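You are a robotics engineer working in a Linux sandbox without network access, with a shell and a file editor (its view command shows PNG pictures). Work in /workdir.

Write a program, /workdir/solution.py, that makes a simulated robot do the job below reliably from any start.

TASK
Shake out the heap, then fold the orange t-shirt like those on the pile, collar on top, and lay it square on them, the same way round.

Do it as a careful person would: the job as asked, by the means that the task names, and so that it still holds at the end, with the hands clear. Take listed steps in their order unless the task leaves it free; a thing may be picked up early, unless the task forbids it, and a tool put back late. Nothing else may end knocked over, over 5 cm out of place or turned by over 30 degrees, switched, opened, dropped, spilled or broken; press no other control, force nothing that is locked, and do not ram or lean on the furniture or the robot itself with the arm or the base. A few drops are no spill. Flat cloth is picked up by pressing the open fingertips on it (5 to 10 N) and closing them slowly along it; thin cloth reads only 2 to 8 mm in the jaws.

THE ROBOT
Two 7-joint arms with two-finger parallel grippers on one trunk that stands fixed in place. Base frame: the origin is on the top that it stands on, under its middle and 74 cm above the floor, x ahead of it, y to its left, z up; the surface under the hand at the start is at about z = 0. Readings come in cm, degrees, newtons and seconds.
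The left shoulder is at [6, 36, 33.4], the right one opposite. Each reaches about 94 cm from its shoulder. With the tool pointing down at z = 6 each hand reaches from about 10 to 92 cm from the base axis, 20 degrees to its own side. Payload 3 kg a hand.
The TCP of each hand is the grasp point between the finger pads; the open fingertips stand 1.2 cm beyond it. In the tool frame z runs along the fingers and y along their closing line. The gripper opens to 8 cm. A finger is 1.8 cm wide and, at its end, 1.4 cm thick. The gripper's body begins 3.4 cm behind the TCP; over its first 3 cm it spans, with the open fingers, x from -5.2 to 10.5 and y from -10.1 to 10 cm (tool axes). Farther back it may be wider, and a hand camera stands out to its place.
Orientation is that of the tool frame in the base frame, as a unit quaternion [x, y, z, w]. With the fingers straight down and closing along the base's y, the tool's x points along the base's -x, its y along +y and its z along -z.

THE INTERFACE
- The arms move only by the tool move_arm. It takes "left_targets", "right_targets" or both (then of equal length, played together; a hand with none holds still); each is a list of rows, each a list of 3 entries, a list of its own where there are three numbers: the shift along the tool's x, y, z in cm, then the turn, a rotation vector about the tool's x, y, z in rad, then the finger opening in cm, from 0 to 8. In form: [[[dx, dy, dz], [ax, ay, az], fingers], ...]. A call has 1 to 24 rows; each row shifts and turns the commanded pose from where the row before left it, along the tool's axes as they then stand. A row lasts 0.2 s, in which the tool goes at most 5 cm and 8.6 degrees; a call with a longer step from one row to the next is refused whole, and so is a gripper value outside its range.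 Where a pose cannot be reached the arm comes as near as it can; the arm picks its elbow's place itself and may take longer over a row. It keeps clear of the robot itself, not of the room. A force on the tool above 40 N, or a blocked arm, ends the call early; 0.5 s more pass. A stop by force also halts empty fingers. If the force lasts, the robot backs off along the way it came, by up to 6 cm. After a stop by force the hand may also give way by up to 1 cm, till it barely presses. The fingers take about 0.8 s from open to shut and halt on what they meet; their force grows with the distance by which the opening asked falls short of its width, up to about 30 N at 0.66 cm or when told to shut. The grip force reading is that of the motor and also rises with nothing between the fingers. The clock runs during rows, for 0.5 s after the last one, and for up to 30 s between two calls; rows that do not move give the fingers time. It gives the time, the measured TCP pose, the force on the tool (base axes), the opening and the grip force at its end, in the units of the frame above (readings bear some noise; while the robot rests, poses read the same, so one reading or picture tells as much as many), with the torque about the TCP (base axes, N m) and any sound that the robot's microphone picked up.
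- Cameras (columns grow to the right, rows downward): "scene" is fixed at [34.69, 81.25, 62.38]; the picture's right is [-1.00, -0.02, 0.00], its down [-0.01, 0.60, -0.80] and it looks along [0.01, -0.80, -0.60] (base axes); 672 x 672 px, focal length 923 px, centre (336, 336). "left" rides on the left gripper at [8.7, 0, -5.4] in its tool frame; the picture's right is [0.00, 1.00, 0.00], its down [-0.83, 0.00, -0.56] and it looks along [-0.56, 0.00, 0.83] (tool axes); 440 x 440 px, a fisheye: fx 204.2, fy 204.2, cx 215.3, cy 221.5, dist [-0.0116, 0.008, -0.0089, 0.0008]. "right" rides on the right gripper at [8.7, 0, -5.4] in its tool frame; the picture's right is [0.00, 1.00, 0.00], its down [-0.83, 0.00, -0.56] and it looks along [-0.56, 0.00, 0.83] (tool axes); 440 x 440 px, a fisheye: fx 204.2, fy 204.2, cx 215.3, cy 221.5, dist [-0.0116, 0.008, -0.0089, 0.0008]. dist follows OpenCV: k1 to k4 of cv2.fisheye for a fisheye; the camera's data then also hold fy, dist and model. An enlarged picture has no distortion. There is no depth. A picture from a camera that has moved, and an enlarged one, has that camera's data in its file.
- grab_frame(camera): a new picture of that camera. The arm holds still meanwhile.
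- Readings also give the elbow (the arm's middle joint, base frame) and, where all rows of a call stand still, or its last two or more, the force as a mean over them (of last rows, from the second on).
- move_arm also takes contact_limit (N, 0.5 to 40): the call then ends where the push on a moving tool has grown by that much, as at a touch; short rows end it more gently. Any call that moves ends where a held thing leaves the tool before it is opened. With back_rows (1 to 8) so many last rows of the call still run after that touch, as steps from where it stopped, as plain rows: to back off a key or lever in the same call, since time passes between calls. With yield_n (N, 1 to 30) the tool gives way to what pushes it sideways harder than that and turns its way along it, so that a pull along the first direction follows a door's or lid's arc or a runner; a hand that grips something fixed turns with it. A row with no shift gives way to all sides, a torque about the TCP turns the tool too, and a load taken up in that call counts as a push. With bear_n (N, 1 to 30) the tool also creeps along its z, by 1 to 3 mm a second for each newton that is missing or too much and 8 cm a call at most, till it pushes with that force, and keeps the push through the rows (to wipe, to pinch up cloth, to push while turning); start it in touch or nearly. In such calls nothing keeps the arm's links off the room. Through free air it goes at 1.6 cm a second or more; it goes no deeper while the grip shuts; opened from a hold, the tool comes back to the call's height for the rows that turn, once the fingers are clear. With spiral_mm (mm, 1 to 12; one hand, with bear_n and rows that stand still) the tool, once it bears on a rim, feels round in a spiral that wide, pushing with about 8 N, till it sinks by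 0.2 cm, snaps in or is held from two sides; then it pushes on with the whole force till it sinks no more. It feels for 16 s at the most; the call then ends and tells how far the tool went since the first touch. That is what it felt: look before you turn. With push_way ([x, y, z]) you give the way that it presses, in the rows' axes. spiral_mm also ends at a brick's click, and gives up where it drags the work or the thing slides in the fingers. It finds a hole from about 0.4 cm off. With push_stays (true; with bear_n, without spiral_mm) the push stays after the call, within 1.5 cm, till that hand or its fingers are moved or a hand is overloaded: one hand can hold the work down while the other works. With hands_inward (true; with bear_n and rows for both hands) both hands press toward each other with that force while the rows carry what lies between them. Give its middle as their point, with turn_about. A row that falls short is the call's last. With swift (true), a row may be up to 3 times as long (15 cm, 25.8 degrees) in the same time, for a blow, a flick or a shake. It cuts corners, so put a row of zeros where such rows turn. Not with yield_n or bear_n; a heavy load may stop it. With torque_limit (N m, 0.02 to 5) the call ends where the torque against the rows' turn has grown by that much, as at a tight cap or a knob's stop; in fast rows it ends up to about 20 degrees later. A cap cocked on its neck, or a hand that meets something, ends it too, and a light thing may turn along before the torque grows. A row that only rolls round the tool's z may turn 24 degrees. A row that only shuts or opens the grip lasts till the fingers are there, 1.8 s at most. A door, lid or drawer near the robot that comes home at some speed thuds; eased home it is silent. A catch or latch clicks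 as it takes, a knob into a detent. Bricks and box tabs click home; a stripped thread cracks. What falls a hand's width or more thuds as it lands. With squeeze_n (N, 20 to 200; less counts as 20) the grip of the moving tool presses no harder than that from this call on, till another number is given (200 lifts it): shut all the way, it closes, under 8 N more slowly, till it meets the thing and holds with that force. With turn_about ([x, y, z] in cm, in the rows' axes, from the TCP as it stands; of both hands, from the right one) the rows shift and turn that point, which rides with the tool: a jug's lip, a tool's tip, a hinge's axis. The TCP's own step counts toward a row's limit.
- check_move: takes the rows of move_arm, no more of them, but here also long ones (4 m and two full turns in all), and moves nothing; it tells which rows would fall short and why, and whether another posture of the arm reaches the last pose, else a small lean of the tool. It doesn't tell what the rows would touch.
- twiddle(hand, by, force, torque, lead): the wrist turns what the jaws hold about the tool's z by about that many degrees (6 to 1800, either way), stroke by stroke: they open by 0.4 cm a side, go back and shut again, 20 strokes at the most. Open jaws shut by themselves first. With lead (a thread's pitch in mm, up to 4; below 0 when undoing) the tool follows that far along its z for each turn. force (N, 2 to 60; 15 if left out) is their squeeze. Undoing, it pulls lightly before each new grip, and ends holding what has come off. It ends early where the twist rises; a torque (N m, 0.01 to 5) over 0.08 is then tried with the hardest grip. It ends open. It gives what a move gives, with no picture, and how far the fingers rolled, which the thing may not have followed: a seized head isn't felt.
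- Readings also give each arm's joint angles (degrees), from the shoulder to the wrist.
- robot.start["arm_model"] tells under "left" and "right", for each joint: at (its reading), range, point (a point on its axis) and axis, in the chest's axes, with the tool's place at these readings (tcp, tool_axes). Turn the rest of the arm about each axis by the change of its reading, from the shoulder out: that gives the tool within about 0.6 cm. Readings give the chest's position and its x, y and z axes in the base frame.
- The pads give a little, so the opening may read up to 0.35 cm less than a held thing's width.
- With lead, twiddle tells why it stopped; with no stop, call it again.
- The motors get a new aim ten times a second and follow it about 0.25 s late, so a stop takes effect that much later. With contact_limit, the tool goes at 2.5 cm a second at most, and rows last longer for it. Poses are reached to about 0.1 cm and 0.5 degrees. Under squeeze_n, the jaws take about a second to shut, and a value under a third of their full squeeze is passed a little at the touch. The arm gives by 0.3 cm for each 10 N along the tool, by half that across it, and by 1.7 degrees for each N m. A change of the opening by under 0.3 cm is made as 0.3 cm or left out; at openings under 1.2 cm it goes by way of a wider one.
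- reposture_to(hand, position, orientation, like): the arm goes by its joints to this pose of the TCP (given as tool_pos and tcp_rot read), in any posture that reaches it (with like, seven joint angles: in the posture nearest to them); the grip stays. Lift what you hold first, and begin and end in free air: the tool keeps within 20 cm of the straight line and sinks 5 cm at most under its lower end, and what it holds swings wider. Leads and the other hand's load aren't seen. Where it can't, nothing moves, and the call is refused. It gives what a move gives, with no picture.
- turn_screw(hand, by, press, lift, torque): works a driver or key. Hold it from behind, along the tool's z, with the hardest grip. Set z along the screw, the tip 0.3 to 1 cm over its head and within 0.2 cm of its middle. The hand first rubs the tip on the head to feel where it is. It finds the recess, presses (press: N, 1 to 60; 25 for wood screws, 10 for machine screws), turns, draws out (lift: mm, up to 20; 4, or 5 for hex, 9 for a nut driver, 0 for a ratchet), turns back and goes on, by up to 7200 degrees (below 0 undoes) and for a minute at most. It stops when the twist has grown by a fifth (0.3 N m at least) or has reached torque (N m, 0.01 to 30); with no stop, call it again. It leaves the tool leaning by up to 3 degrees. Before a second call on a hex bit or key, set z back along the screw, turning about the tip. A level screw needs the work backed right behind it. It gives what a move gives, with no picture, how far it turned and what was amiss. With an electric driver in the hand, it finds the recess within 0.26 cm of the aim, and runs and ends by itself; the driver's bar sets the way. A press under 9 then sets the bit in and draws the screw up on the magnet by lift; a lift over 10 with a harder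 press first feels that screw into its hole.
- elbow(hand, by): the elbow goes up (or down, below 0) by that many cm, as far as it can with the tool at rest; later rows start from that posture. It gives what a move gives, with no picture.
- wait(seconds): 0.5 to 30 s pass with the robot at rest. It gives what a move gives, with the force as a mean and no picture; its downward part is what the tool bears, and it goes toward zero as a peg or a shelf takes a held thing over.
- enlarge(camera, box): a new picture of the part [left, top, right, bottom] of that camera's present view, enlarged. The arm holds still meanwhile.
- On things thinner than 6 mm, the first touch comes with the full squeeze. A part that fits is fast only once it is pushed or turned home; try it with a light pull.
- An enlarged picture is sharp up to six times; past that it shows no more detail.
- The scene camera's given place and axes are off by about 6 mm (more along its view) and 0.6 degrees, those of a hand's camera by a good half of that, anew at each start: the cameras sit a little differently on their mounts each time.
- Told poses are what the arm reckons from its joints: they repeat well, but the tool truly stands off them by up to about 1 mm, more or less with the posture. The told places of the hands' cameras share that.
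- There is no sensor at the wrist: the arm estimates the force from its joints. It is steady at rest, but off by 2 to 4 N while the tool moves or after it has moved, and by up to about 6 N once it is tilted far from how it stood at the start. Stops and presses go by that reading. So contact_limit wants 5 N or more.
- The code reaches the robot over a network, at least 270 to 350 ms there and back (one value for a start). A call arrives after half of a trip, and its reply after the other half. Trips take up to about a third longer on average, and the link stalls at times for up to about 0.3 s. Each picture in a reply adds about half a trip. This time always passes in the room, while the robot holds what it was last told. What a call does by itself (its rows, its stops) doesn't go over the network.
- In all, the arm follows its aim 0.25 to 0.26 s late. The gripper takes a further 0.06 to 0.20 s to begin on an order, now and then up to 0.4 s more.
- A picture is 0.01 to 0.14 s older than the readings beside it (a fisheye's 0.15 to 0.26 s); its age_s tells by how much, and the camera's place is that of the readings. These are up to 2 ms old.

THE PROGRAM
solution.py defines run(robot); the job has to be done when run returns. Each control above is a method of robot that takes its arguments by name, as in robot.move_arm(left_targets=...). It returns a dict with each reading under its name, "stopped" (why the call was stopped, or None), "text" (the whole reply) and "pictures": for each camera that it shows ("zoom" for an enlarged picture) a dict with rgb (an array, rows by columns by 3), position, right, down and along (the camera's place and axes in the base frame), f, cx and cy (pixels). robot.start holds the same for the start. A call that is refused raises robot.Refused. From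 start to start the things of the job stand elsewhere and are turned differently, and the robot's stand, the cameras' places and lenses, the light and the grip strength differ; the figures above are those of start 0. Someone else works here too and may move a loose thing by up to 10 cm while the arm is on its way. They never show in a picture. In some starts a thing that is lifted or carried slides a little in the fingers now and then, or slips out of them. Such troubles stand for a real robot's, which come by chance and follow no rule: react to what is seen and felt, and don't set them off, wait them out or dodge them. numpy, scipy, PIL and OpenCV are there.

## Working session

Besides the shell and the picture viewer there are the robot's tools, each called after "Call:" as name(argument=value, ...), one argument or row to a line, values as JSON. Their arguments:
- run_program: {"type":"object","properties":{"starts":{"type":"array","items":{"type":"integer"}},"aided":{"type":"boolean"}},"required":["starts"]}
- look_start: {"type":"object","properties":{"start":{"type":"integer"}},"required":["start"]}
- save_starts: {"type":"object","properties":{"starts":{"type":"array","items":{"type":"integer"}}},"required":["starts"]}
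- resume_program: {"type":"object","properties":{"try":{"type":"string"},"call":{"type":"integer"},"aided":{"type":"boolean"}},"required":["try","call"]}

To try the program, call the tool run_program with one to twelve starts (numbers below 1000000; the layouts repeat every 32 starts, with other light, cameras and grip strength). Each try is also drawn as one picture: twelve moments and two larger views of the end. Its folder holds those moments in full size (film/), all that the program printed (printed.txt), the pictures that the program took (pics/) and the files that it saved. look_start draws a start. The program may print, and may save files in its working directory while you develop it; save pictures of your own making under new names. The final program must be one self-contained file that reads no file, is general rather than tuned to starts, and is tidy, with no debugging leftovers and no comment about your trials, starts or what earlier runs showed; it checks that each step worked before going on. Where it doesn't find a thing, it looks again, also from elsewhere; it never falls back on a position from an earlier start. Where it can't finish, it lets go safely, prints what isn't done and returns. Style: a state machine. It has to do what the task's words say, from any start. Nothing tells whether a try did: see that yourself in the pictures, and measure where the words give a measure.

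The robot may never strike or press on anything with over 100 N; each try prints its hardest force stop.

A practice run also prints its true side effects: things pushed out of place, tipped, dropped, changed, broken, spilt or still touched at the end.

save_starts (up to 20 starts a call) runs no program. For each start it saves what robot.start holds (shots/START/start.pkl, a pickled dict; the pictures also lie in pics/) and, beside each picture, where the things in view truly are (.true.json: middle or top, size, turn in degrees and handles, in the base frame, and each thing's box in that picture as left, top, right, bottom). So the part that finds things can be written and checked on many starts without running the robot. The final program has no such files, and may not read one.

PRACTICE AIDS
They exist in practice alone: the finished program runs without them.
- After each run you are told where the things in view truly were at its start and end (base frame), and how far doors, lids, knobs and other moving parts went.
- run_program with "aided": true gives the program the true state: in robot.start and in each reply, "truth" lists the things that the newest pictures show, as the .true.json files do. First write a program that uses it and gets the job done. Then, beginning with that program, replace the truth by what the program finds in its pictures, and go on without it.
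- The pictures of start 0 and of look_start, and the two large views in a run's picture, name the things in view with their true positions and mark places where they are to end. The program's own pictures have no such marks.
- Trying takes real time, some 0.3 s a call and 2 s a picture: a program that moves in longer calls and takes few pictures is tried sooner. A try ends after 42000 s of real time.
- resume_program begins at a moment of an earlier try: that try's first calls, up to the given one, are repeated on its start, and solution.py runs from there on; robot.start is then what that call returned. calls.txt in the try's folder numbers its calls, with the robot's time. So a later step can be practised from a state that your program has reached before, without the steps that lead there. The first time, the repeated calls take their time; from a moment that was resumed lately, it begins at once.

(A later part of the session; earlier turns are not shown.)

View /workdir/viz/a.png

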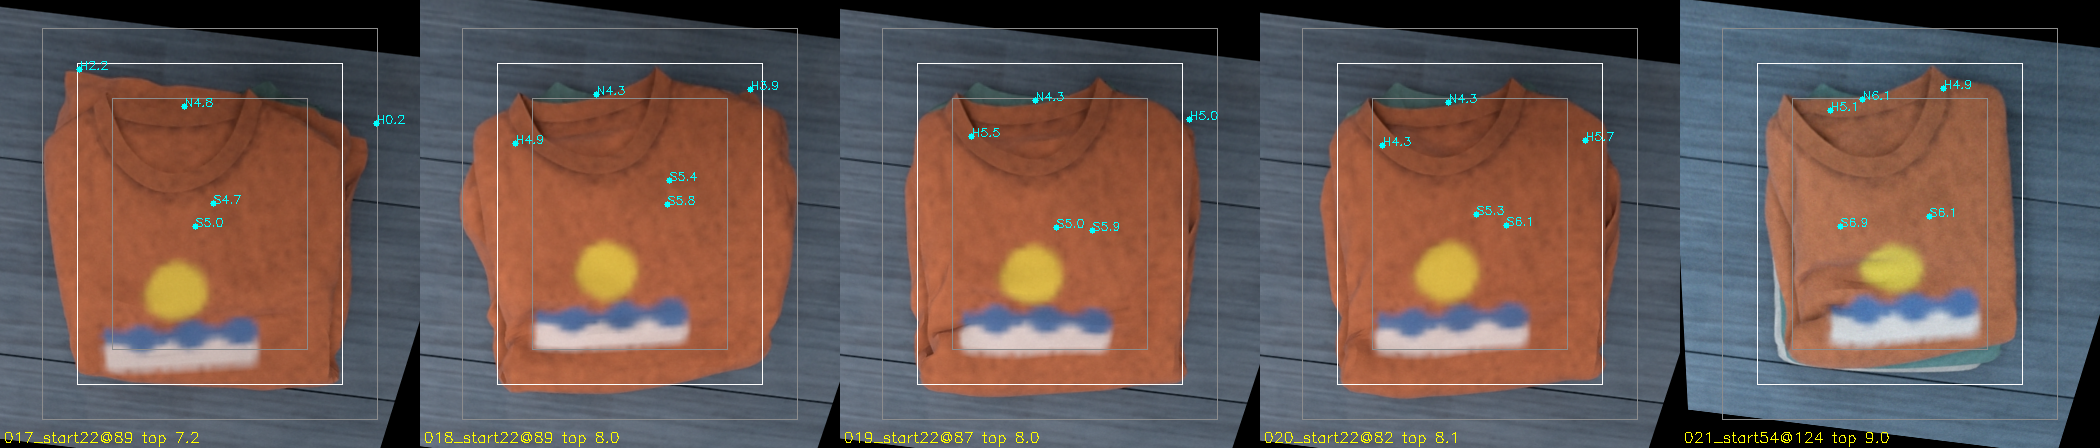

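View /workdir/runs/023_start342/film.png

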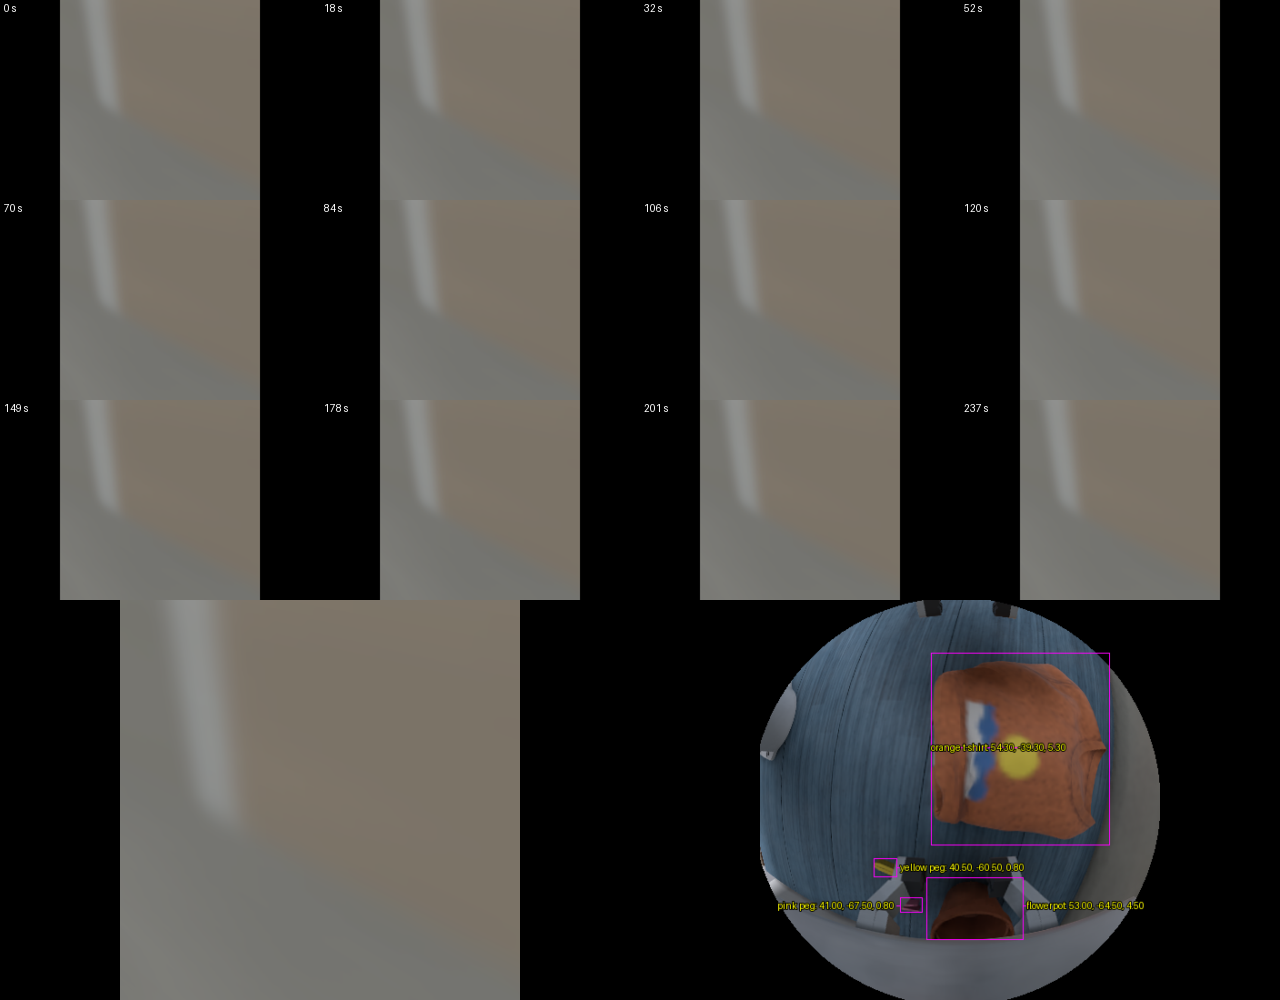

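```bash
cd /workdir; cp -r src src_v3; wc -l src/*.py src_v2/*.py; ls tools
```

```text
    71 src/a_base.py
   305 src/b_vision.py
   330 src/c_motion.py
   533 src/d_task.py
    66 src_v2/a_base.py
   308 src_v2/b_vision.py
   302 src_v2/c_motion.py
   571 src_v2/d_task.py
  2486 total
__pycache__
armlog.py
build.py
data.py
dev.py
final.py
fk.py
geo.py
hooks.py
lay.py
lay2.py
layouts.py
load.py
mock.py
mockall.sh
mont.py
raw.py
replan.py
rows.py
show.py
t_inspect.py
t_survey.py
tops.py
x_pinch.py
x_scene.py
x_self.py
x_spike.py
x_stack.py
x_var.py
```

```bash
cd /workdir; cat src/a_base.py src/b_vision.py
```

```text
"""Shake out the orange t-shirt, fold it, and lay it on the pile of folded shirts.

Lengths are in cm, angles in degrees, places in the robot's base frame.
"""
from contextlib import suppress
from dataclasses import dataclass, field, replace
from functools import reduce
from itertools import permutations, product, takewhile

import cv2
import numpy as np
from scipy import ndimage, optimize
from scipy.spatial.distance import cdist
from scipy.spatial.transform import Rotation

HANDS = ("left", "right")
SIDE = {"left": 1, "right": -1}
OTHER = {"left": "right", "right": "left"}

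# The shirt lying flat: distances from its middle line, and down from the collar's points.
SHIRT_LENGTH = 43.0
SHIRT_HALF_WIDTH = 15.6
SLEEVE_SPAN = 48.0
CUFF_DOWN, CUFF_ASIDE = 14.5, 22.2

PILE_HEIGHT = 4.2
POT_HEIGHT = 10.0
RAILING_HEIGHT = 33.0


class Trouble(Exception):
    """A step did not work out; the shirt has to be looked at again."""


def vec(*values):
    return np.array(values, float)


def unit(v):
    return np.asarray(v, float) / (np.linalg.norm(v, axis=-1, keepdims=True) + 1e-9)


def square_to(way, v):
    """The part of v that is at right angles to this unit vector."""
    return v - way * np.sum(v * way, -1, keepdims=True)


def heading(angle):
    return vec(np.cos(np.radians(angle)), np.sin(np.radians(angle)))


def bearing(v):
    return float(np.degrees(np.arctan2(v[1], v[0])))


def left_of(v):
    return vec(-v[1], v[0])


def leftward(v):
    """This direction or its opposite, whichever points to the robot's left."""
    return v if v[1] >= 0 else -v


def wrapped(angle, period=360.0):
    return (angle + period / 2) % period - period / 2


def at(xy, z):
    return vec(xy[0], xy[1], z)


# ---------------------------------------------------------------- seeing

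def project(camera, points):
    """Pixel columns and rows of base-frame points; far outside where they can't be seen."""
    rays = np.asarray(points, float) - camera["position"]
    x, y, z = (rays @ np.asarray(camera[axis]) for axis in ("right", "down", "along"))
    if camera.get("model") == "fisheye":
        radius = np.hypot(x, y) + 1e-9
        angle = np.arctan2(radius, z)
        bent = angle * np.polyval([*camera["dist"][::-1], 1.0], angle ** 2) / radius
        u, v, unseen = camera["f"] * bent * x, camera["fy"] * bent * y, angle > 1.05
    else:
        depth = np.maximum(z, 1e-6)
        u, v, unseen = camera["f"] * x / depth, camera["f"] * y / depth, z <= 0
    return np.where(unseen, -1e3, u + camera["cx"]), np.where(unseen, -1e3, v + camera["cy"])


class PlanView:
    """A picture redrawn as seen from straight above, true for things at one height.

    Rows run along x, columns along y. Colours are judged against the bare table's.
    """
    SCALE = 6.0

    def __init__(self, picture, height, box, table_colour=None):
        x0, x1, y0, y1 = box
        self.origin = vec(x0, y0)
        self.xs = np.arange(x0, x1, 1 / self.SCALE)
        self.ys = np.arange(y0, y1, 1 / self.SCALE)
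        x, y = np.meshgrid(self.xs, self.ys, indexing="ij")
        u, v = project(picture, np.stack([x, y, np.full_like(x, height)], -1))
        rows, columns = picture["rgb"].shape[:2]
        self.seen = (u >= 0) & (v >= 0) & (u <= columns - 1) & (v <= rows - 1)
        self.rgb = cv2.remap(np.ascontiguousarray(picture["rgb"]), u.astype("f4"), v.astype("f4"),
                             cv2.INTER_LINEAR, borderMode=cv2.BORDER_REPLICATE)
        smooth = cv2.GaussianBlur(self.rgb.astype("f4"), (0, 0), 1.0) + 2
        self.table_colour = np.median(smooth[self.seen], 0) if table_colour is None else table_colour
        self.red, self.green, self.blue = np.moveaxis(np.log(smooth / self.table_colour), -1, 0)

    def orange(self):
        return self.seen & (self.red - self.green > 0.42)

    def yellow(self):
        return self.seen & (self.green - self.blue > 0.55) & (self.red - self.green < 0.42)

    def teal(self):
        return self.seen & (self.green - (self.red + self.blue) / 2 > 0.085) & (self.red < self.green - 0.06)

    def places(self, mask):
        return self.origin + np.argwhere(mask) / self.SCALE

    def pixels(self, places):
        return (np.asarray(places) - self.origin) * self.SCALE

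    def blobs(self, mask, least_area):
        """The connected patches of a mask, largest first, without holes or specks."""
        disc = cv2.getStructuringElement(cv2.MORPH_ELLIPSE, (3, 3))
        mask = cv2.morphologyEx(mask.astype("u1"), cv2.MORPH_OPEN, disc)
        mask = cv2.morphologyEx(mask, cv2.MORPH_CLOSE, disc, iterations=2)
        contours, _ = cv2.findContours(mask, cv2.RETR_EXTERNAL, cv2.CHAIN_APPROX_NONE)
        shapes = [Shape(self, contour) for contour in contours
                  if cv2.contourArea(contour) > least_area * self.SCALE ** 2]
        return sorted(shapes, key=lambda shape: -shape.area)


class Shape:
    """A patch in a plan view, with its outline running anticlockwise in even steps."""
    STEP = 0.25

    def __init__(self, view, contour):
        self.view = view
        self.mask = cv2.drawContours(np.zeros(view.seen.shape, "u1"), [contour], 0, 1, -1) > 0
        self.points = view.places(self.mask)
        self.area = len(self.points) / view.SCALE ** 2
        self.centre = self.points.mean(0)
        line = view.origin + contour[:, 0, ::-1] / view.SCALE
        if cv2.contourArea(line.astype("f4"), oriented=True) < 0:
            line = line[::-1]
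        line = ndimage.gaussian_filter1d(line, 1.5, axis=0, mode="wrap")
        line = np.vstack([line, line[:1]])
        run = np.r_[0, np.cumsum(np.linalg.norm(np.diff(line, axis=0), axis=1))]
        even = np.arange(0, run[-1], self.STEP)
        self.outline = np.stack([np.interp(even, run, line[:, k]) for k in (0, 1)], 1)
        inside, outside = ndimage.distance_transform_edt(self.mask), ndimage.distance_transform_edt(~self.mask)
        self.depths = (inside - outside - np.where(self.mask, 0.5, -0.5)) / view.SCALE

    def depth(self, places):
        """How far inside the outline the places lie (below 0: outside)."""
        pixels = self.view.pixels(places)
        return ndimage.map_coordinates(self.depths, np.atleast_2d(pixels).T, order=1, mode="nearest")

    def along(self, distance):
        """For each outline point, the point that far on along the outline."""
        return np.roll(self.outline, -round(distance / self.STEP), axis=0)

    def turning(self, reach):
        """How sharply the outline bends at each point, judged over that reach; convex is above 0."""
        before, after = self.outline - self.along(-reach), self.along(reach) - self.outline
        cross = before[:, 0] * after[:, 1] - before[:, 1] * after[:, 0]
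        return np.degrees(np.arctan2(cross, (before * after).sum(1)))

    def corners(self, reach=3.0, least_turn=45.0):
        """Indices of the outline's convex corners."""
        turning = self.turning(reach)
        peak = ndimage.maximum_filter1d(turning, 2 * round(reach / self.STEP) + 1, mode="wrap")
        return np.flatnonzero((turning >= peak) & (turning > least_turn))

    def inward(self, corner, reach=6.0):
        """The way from a corner into the cloth behind it."""
        return unit(self.points[np.linalg.norm(self.points - corner, axis=1) < reach].mean(0) - corner)

    def farthest(self, way):
        return self.outline[np.argmax(self.outline @ way)]


def best_pose(cost, pose, reach=1.5):
    """The x, y and angle near this pose at which the cost is least."""
    simplex = np.array(pose) + np.r_[[[0, 0, 0]], np.diag([reach, reach, 2 * reach])]
    return optimize.minimize(cost, pose, method="Nelder-Mead",
                             options={"initial_simplex": simplex, "xatol": 0.02, "fatol": 0.01}).x


@dataclass
class Box:
    """A folded shirt's footprint; forward points to its collar."""
    centre: np.ndarray
    forward: np.ndarray
    length: float
    width: float

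    def place(self, ahead, aside):
        return self.centre + ahead * self.forward + aside * left_of(self.forward)

    def local(self, places):
        return (np.asarray(places)[..., :2] - self.centre) @ np.stack([self.forward, left_of(self.forward)], 1)

    def excess(self, places):
        """How far the farthest of these places lies outside the box."""
        return float(np.max(np.abs(self.local(places)) - vec(self.length, self.width) / 2))

    def covers(self, place):
        return self.excess(place) < 0

    def corners(self):
        return np.array([self.place(a * self.length / 2, b * self.width / 2) for a in (1, -1) for b in (1, -1)])


def box_around(shape, forward):
    """The box round a folded shirt, squared up with its two long sides."""
    forward = unit(forward)
    for _ in range(3):
        axes = np.stack([forward, left_of(forward)], 1)
        ahead, aside = ((shape.outline - shape.centre) @ axes).T
        middle = np.abs(ahead - (ahead.max() + ahead.min()) / 2) < 0.33 * np.ptp(ahead)
        sides = [np.polyfit(ahead[middle & half], aside[middle & half], 1) for half in (aside > 0, aside < 0)]
        (slope_left, left), (slope_right, right) = sides
        forward = unit(forward + (slope_left + slope_right) / 2 * left_of(forward))
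    core = np.abs(aside - (left + right) / 2) < 0.4 * (left - right)
    front, back = ahead.max(), np.median(ahead[core & (ahead < 0)])
    centre = shape.centre + axes @ [(front + back) / 2, (left + right) / 2]
    return Box(centre, axes[:, 0], front - back, left - right)


def find_pile(view):
    """The top shirt of the pile. Its collar is at the end where the shoulders cut the corners off."""
    shapes = view.blobs(view.teal(), 250)
    if not shapes:
        return None
    shape = shapes[0]
    _, (a, b), angle = cv2.minAreaRect(shape.outline.astype("f4"))
    axis = heading(angle if a > b else angle + 90)
    ahead = shape.points @ axis
    if np.sum(ahead > ahead.max() - 1.5) > np.sum(ahead < ahead.min() + 1.5):
        axis = -axis
    box = box_around(shape, axis)
    return box if shape.area > 0.85 * box.length * box.width else None


def table_end(view, axis, way):
    """Where the blue top gives way to wall or floor, going along a base axis (way: 1 or -1)."""
    things = ndimage.binary_dilation(view.orange() | view.teal() | (view.green < -0.9), iterations=4)
    pallor = np.ma.array(2 * (view.red - view.blue) + view.green, mask=things | ~view.seen)
    profile = np.ma.median(pallor, axis=1 - axis).filled(np.nan)[::way]
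    places = (view.xs, view.ys)[axis][::way]
    step = np.nan_to_num(profile[10:] - profile[:-10])
    if step.max() < 0.35:
        return None
    first = np.argmax(step > 0.35)
    near = profile[first:first + 22]
    return float(places[first + np.argmax(near > (near[0] + np.nanmedian(near[-6:])) / 2)])


@dataclass
class Hem:
    """A straight, square end as wide as the shirt. up points from it into the shirt."""
    middle: np.ndarray
    up: np.ndarray
    width: float
    error: float


def find_hems(shape):
    """The outline's ends that look like the hem, best first."""
    outline, hems = shape.outline, []
    corners = shape.corners(3.0, 40)
    for i in corners:
        for j in corners:
            edge = np.roll(outline, -i, axis=0)[:(j - i) % len(outline) + 1]
            if not 24 < np.linalg.norm(edge[-1] - edge[0]) < 35 or len(edge) * Shape.STEP > 40:
                continue
            core = edge[10:-10]
            way = np.linalg.svd(core - core.mean(0), full_matrices=False)[2][0]
            way = way * np.sign(way @ (edge[-1] - edge[0]))
            axes = np.stack([way, left_of(way)], 1)
            steps = np.arange(10, 30)
            first, second = ((outline[k % len(outline)] - core.mean(0)) @ axes for k in (i - steps, j + steps))
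            if min(first[-1, 1], second[-1, 1]) < 5.0:
                continue
            low, high = np.median(first[:, 0]), np.median(second[:, 0])
            ends = [core.mean(0) + side * way for side in (low, high)]
            error = (np.abs((core - core.mean(0)) @ axes[:, 1]).max() + np.ptp(first[:, 0]) / 2
                     + np.ptp(second[:, 0]) / 2 + abs(high - low - 2 * SHIRT_HALF_WIDTH) / 2
                     + np.maximum(-shape.depth(ends) - 0.8, 0).sum())
            hems.append(Hem((ends[0] + ends[1]) / 2, axes[:, 1], high - low, error))
    return sorted(hems, key=lambda hem: hem.error)


@dataclass
class Spread:
    """The shirt lying back up and folded across: the middle between its collar's points, and the way to the fold."""
    top: np.ndarray
    down: np.ndarray
    length: float
    misfit: float = 0.0

    def place(self, down, aside):
        return self.top + np.multiply.outer(down, self.down) + np.multiply.outer(aside, left_of(self.down))

    def local(self, places):
        return ((np.asarray(places) - self.top) @ np.stack([self.down, left_of(self.down)], 1)).T


def fit_spread(shape, guess, half_widths):
    """Fits the neckline and the cross fold, given how far each side reaches from the middle."""
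    fold = np.arange(3 - half_widths["right"], half_widths["left"] - 2.9, 0.5)
    neck = np.arange(-7, 7.1, 0.4)
    neckline = np.interp(np.abs(neck), [0, 3, 5, 6, 13.5], [0.8, 0.55, 0.0, 0.7, 4.3])

    def spread(values):
        found = Spread(values[:2], heading(values[2]), 0.0)
        down, aside = found.local(shape.outline)
        far = down[(np.abs(aside) < 6) & (down > down.mean())]
        return replace(found, length=float(np.median(far))) if len(far) else found

    def misses(values):
        found = spread(values)
        return np.abs(shape.depth(found.place(np.r_[neckline, 0 * fold + found.length], np.r_[neck, fold])))

    def cost(values):
        return np.log1p((misses(values) / 0.6) ** 2).sum()

    first = guess.local(shape.outline)[0].min()
    values = min((best_pose(cost, [*guess.place(first, aside), bearing(guess.down)]) for aside in (-4, 0, 4)), key=cost)
    return replace(spread(values), misfit=float(np.percentile(misses(values), 92)))


def shows_print(shape):
    return np.sum(shape.view.yellow() & ndimage.binary_erosion(shape.mask, iterations=4)) > 1.5 * PlanView.SCALE ** 2


def far_ends(shape):
    """The two points of the outline that lie farthest apart, the left one first."""
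    hull = cv2.convexHull(shape.outline.astype("f4"))[:, 0].astype(float)
    apart = np.linalg.norm(hull[:, None] - hull[None], axis=2)
    ends = hull[list(np.unravel_index(apart.argmax(), apart.shape))]
    return ends[np.argsort(-ends[:, 1])]


def next_ends(shape):
    """For a shirt that was laid out askew: the corner that hung lowest, and the held end farther from it."""
    turning = shape.turning(3.0)
    lowest = shape.outline[np.argmax(0.08 * turning - shape.outline[:, 0])]
    held = max((shape.farthest(vec(0.8, side)) for side in (1, -1)), key=lambda end: np.linalg.norm(end - lowest))
    return np.array(sorted([lowest, held], key=lambda end: -end[1]))


def flaps(shape):
    """Sharp corners that stand out of the outline, as cuffs do, best first.

    Each comes with the way along its straighter edge and the way from that edge into the cloth.
    """
    sharpness = np.minimum(shape.turning(2.0), shape.turning(4.0))
    found = []
    for index in shape.corners(2.0, 35):
        corner = shape.outline[index]
        edges = []
        for way in (1, -1):
            run = shape.outline[(index + way * np.arange(2, 28)) % len(shape.outline)]
            along = unit(run[-1] - run[0])
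            edges.append((np.abs((run - run[0]) @ left_of(along)).max(), along, way * left_of(along)))
        _, along, inward = min(edges, key=lambda edge: edge[0])
        found.append((sharpness[index] + 3 * np.linalg.norm(corner - shape.centre), corner, along, inward))
    return [flap[1:] for flap in sorted(found, key=lambda flap: -flap[0])]
```

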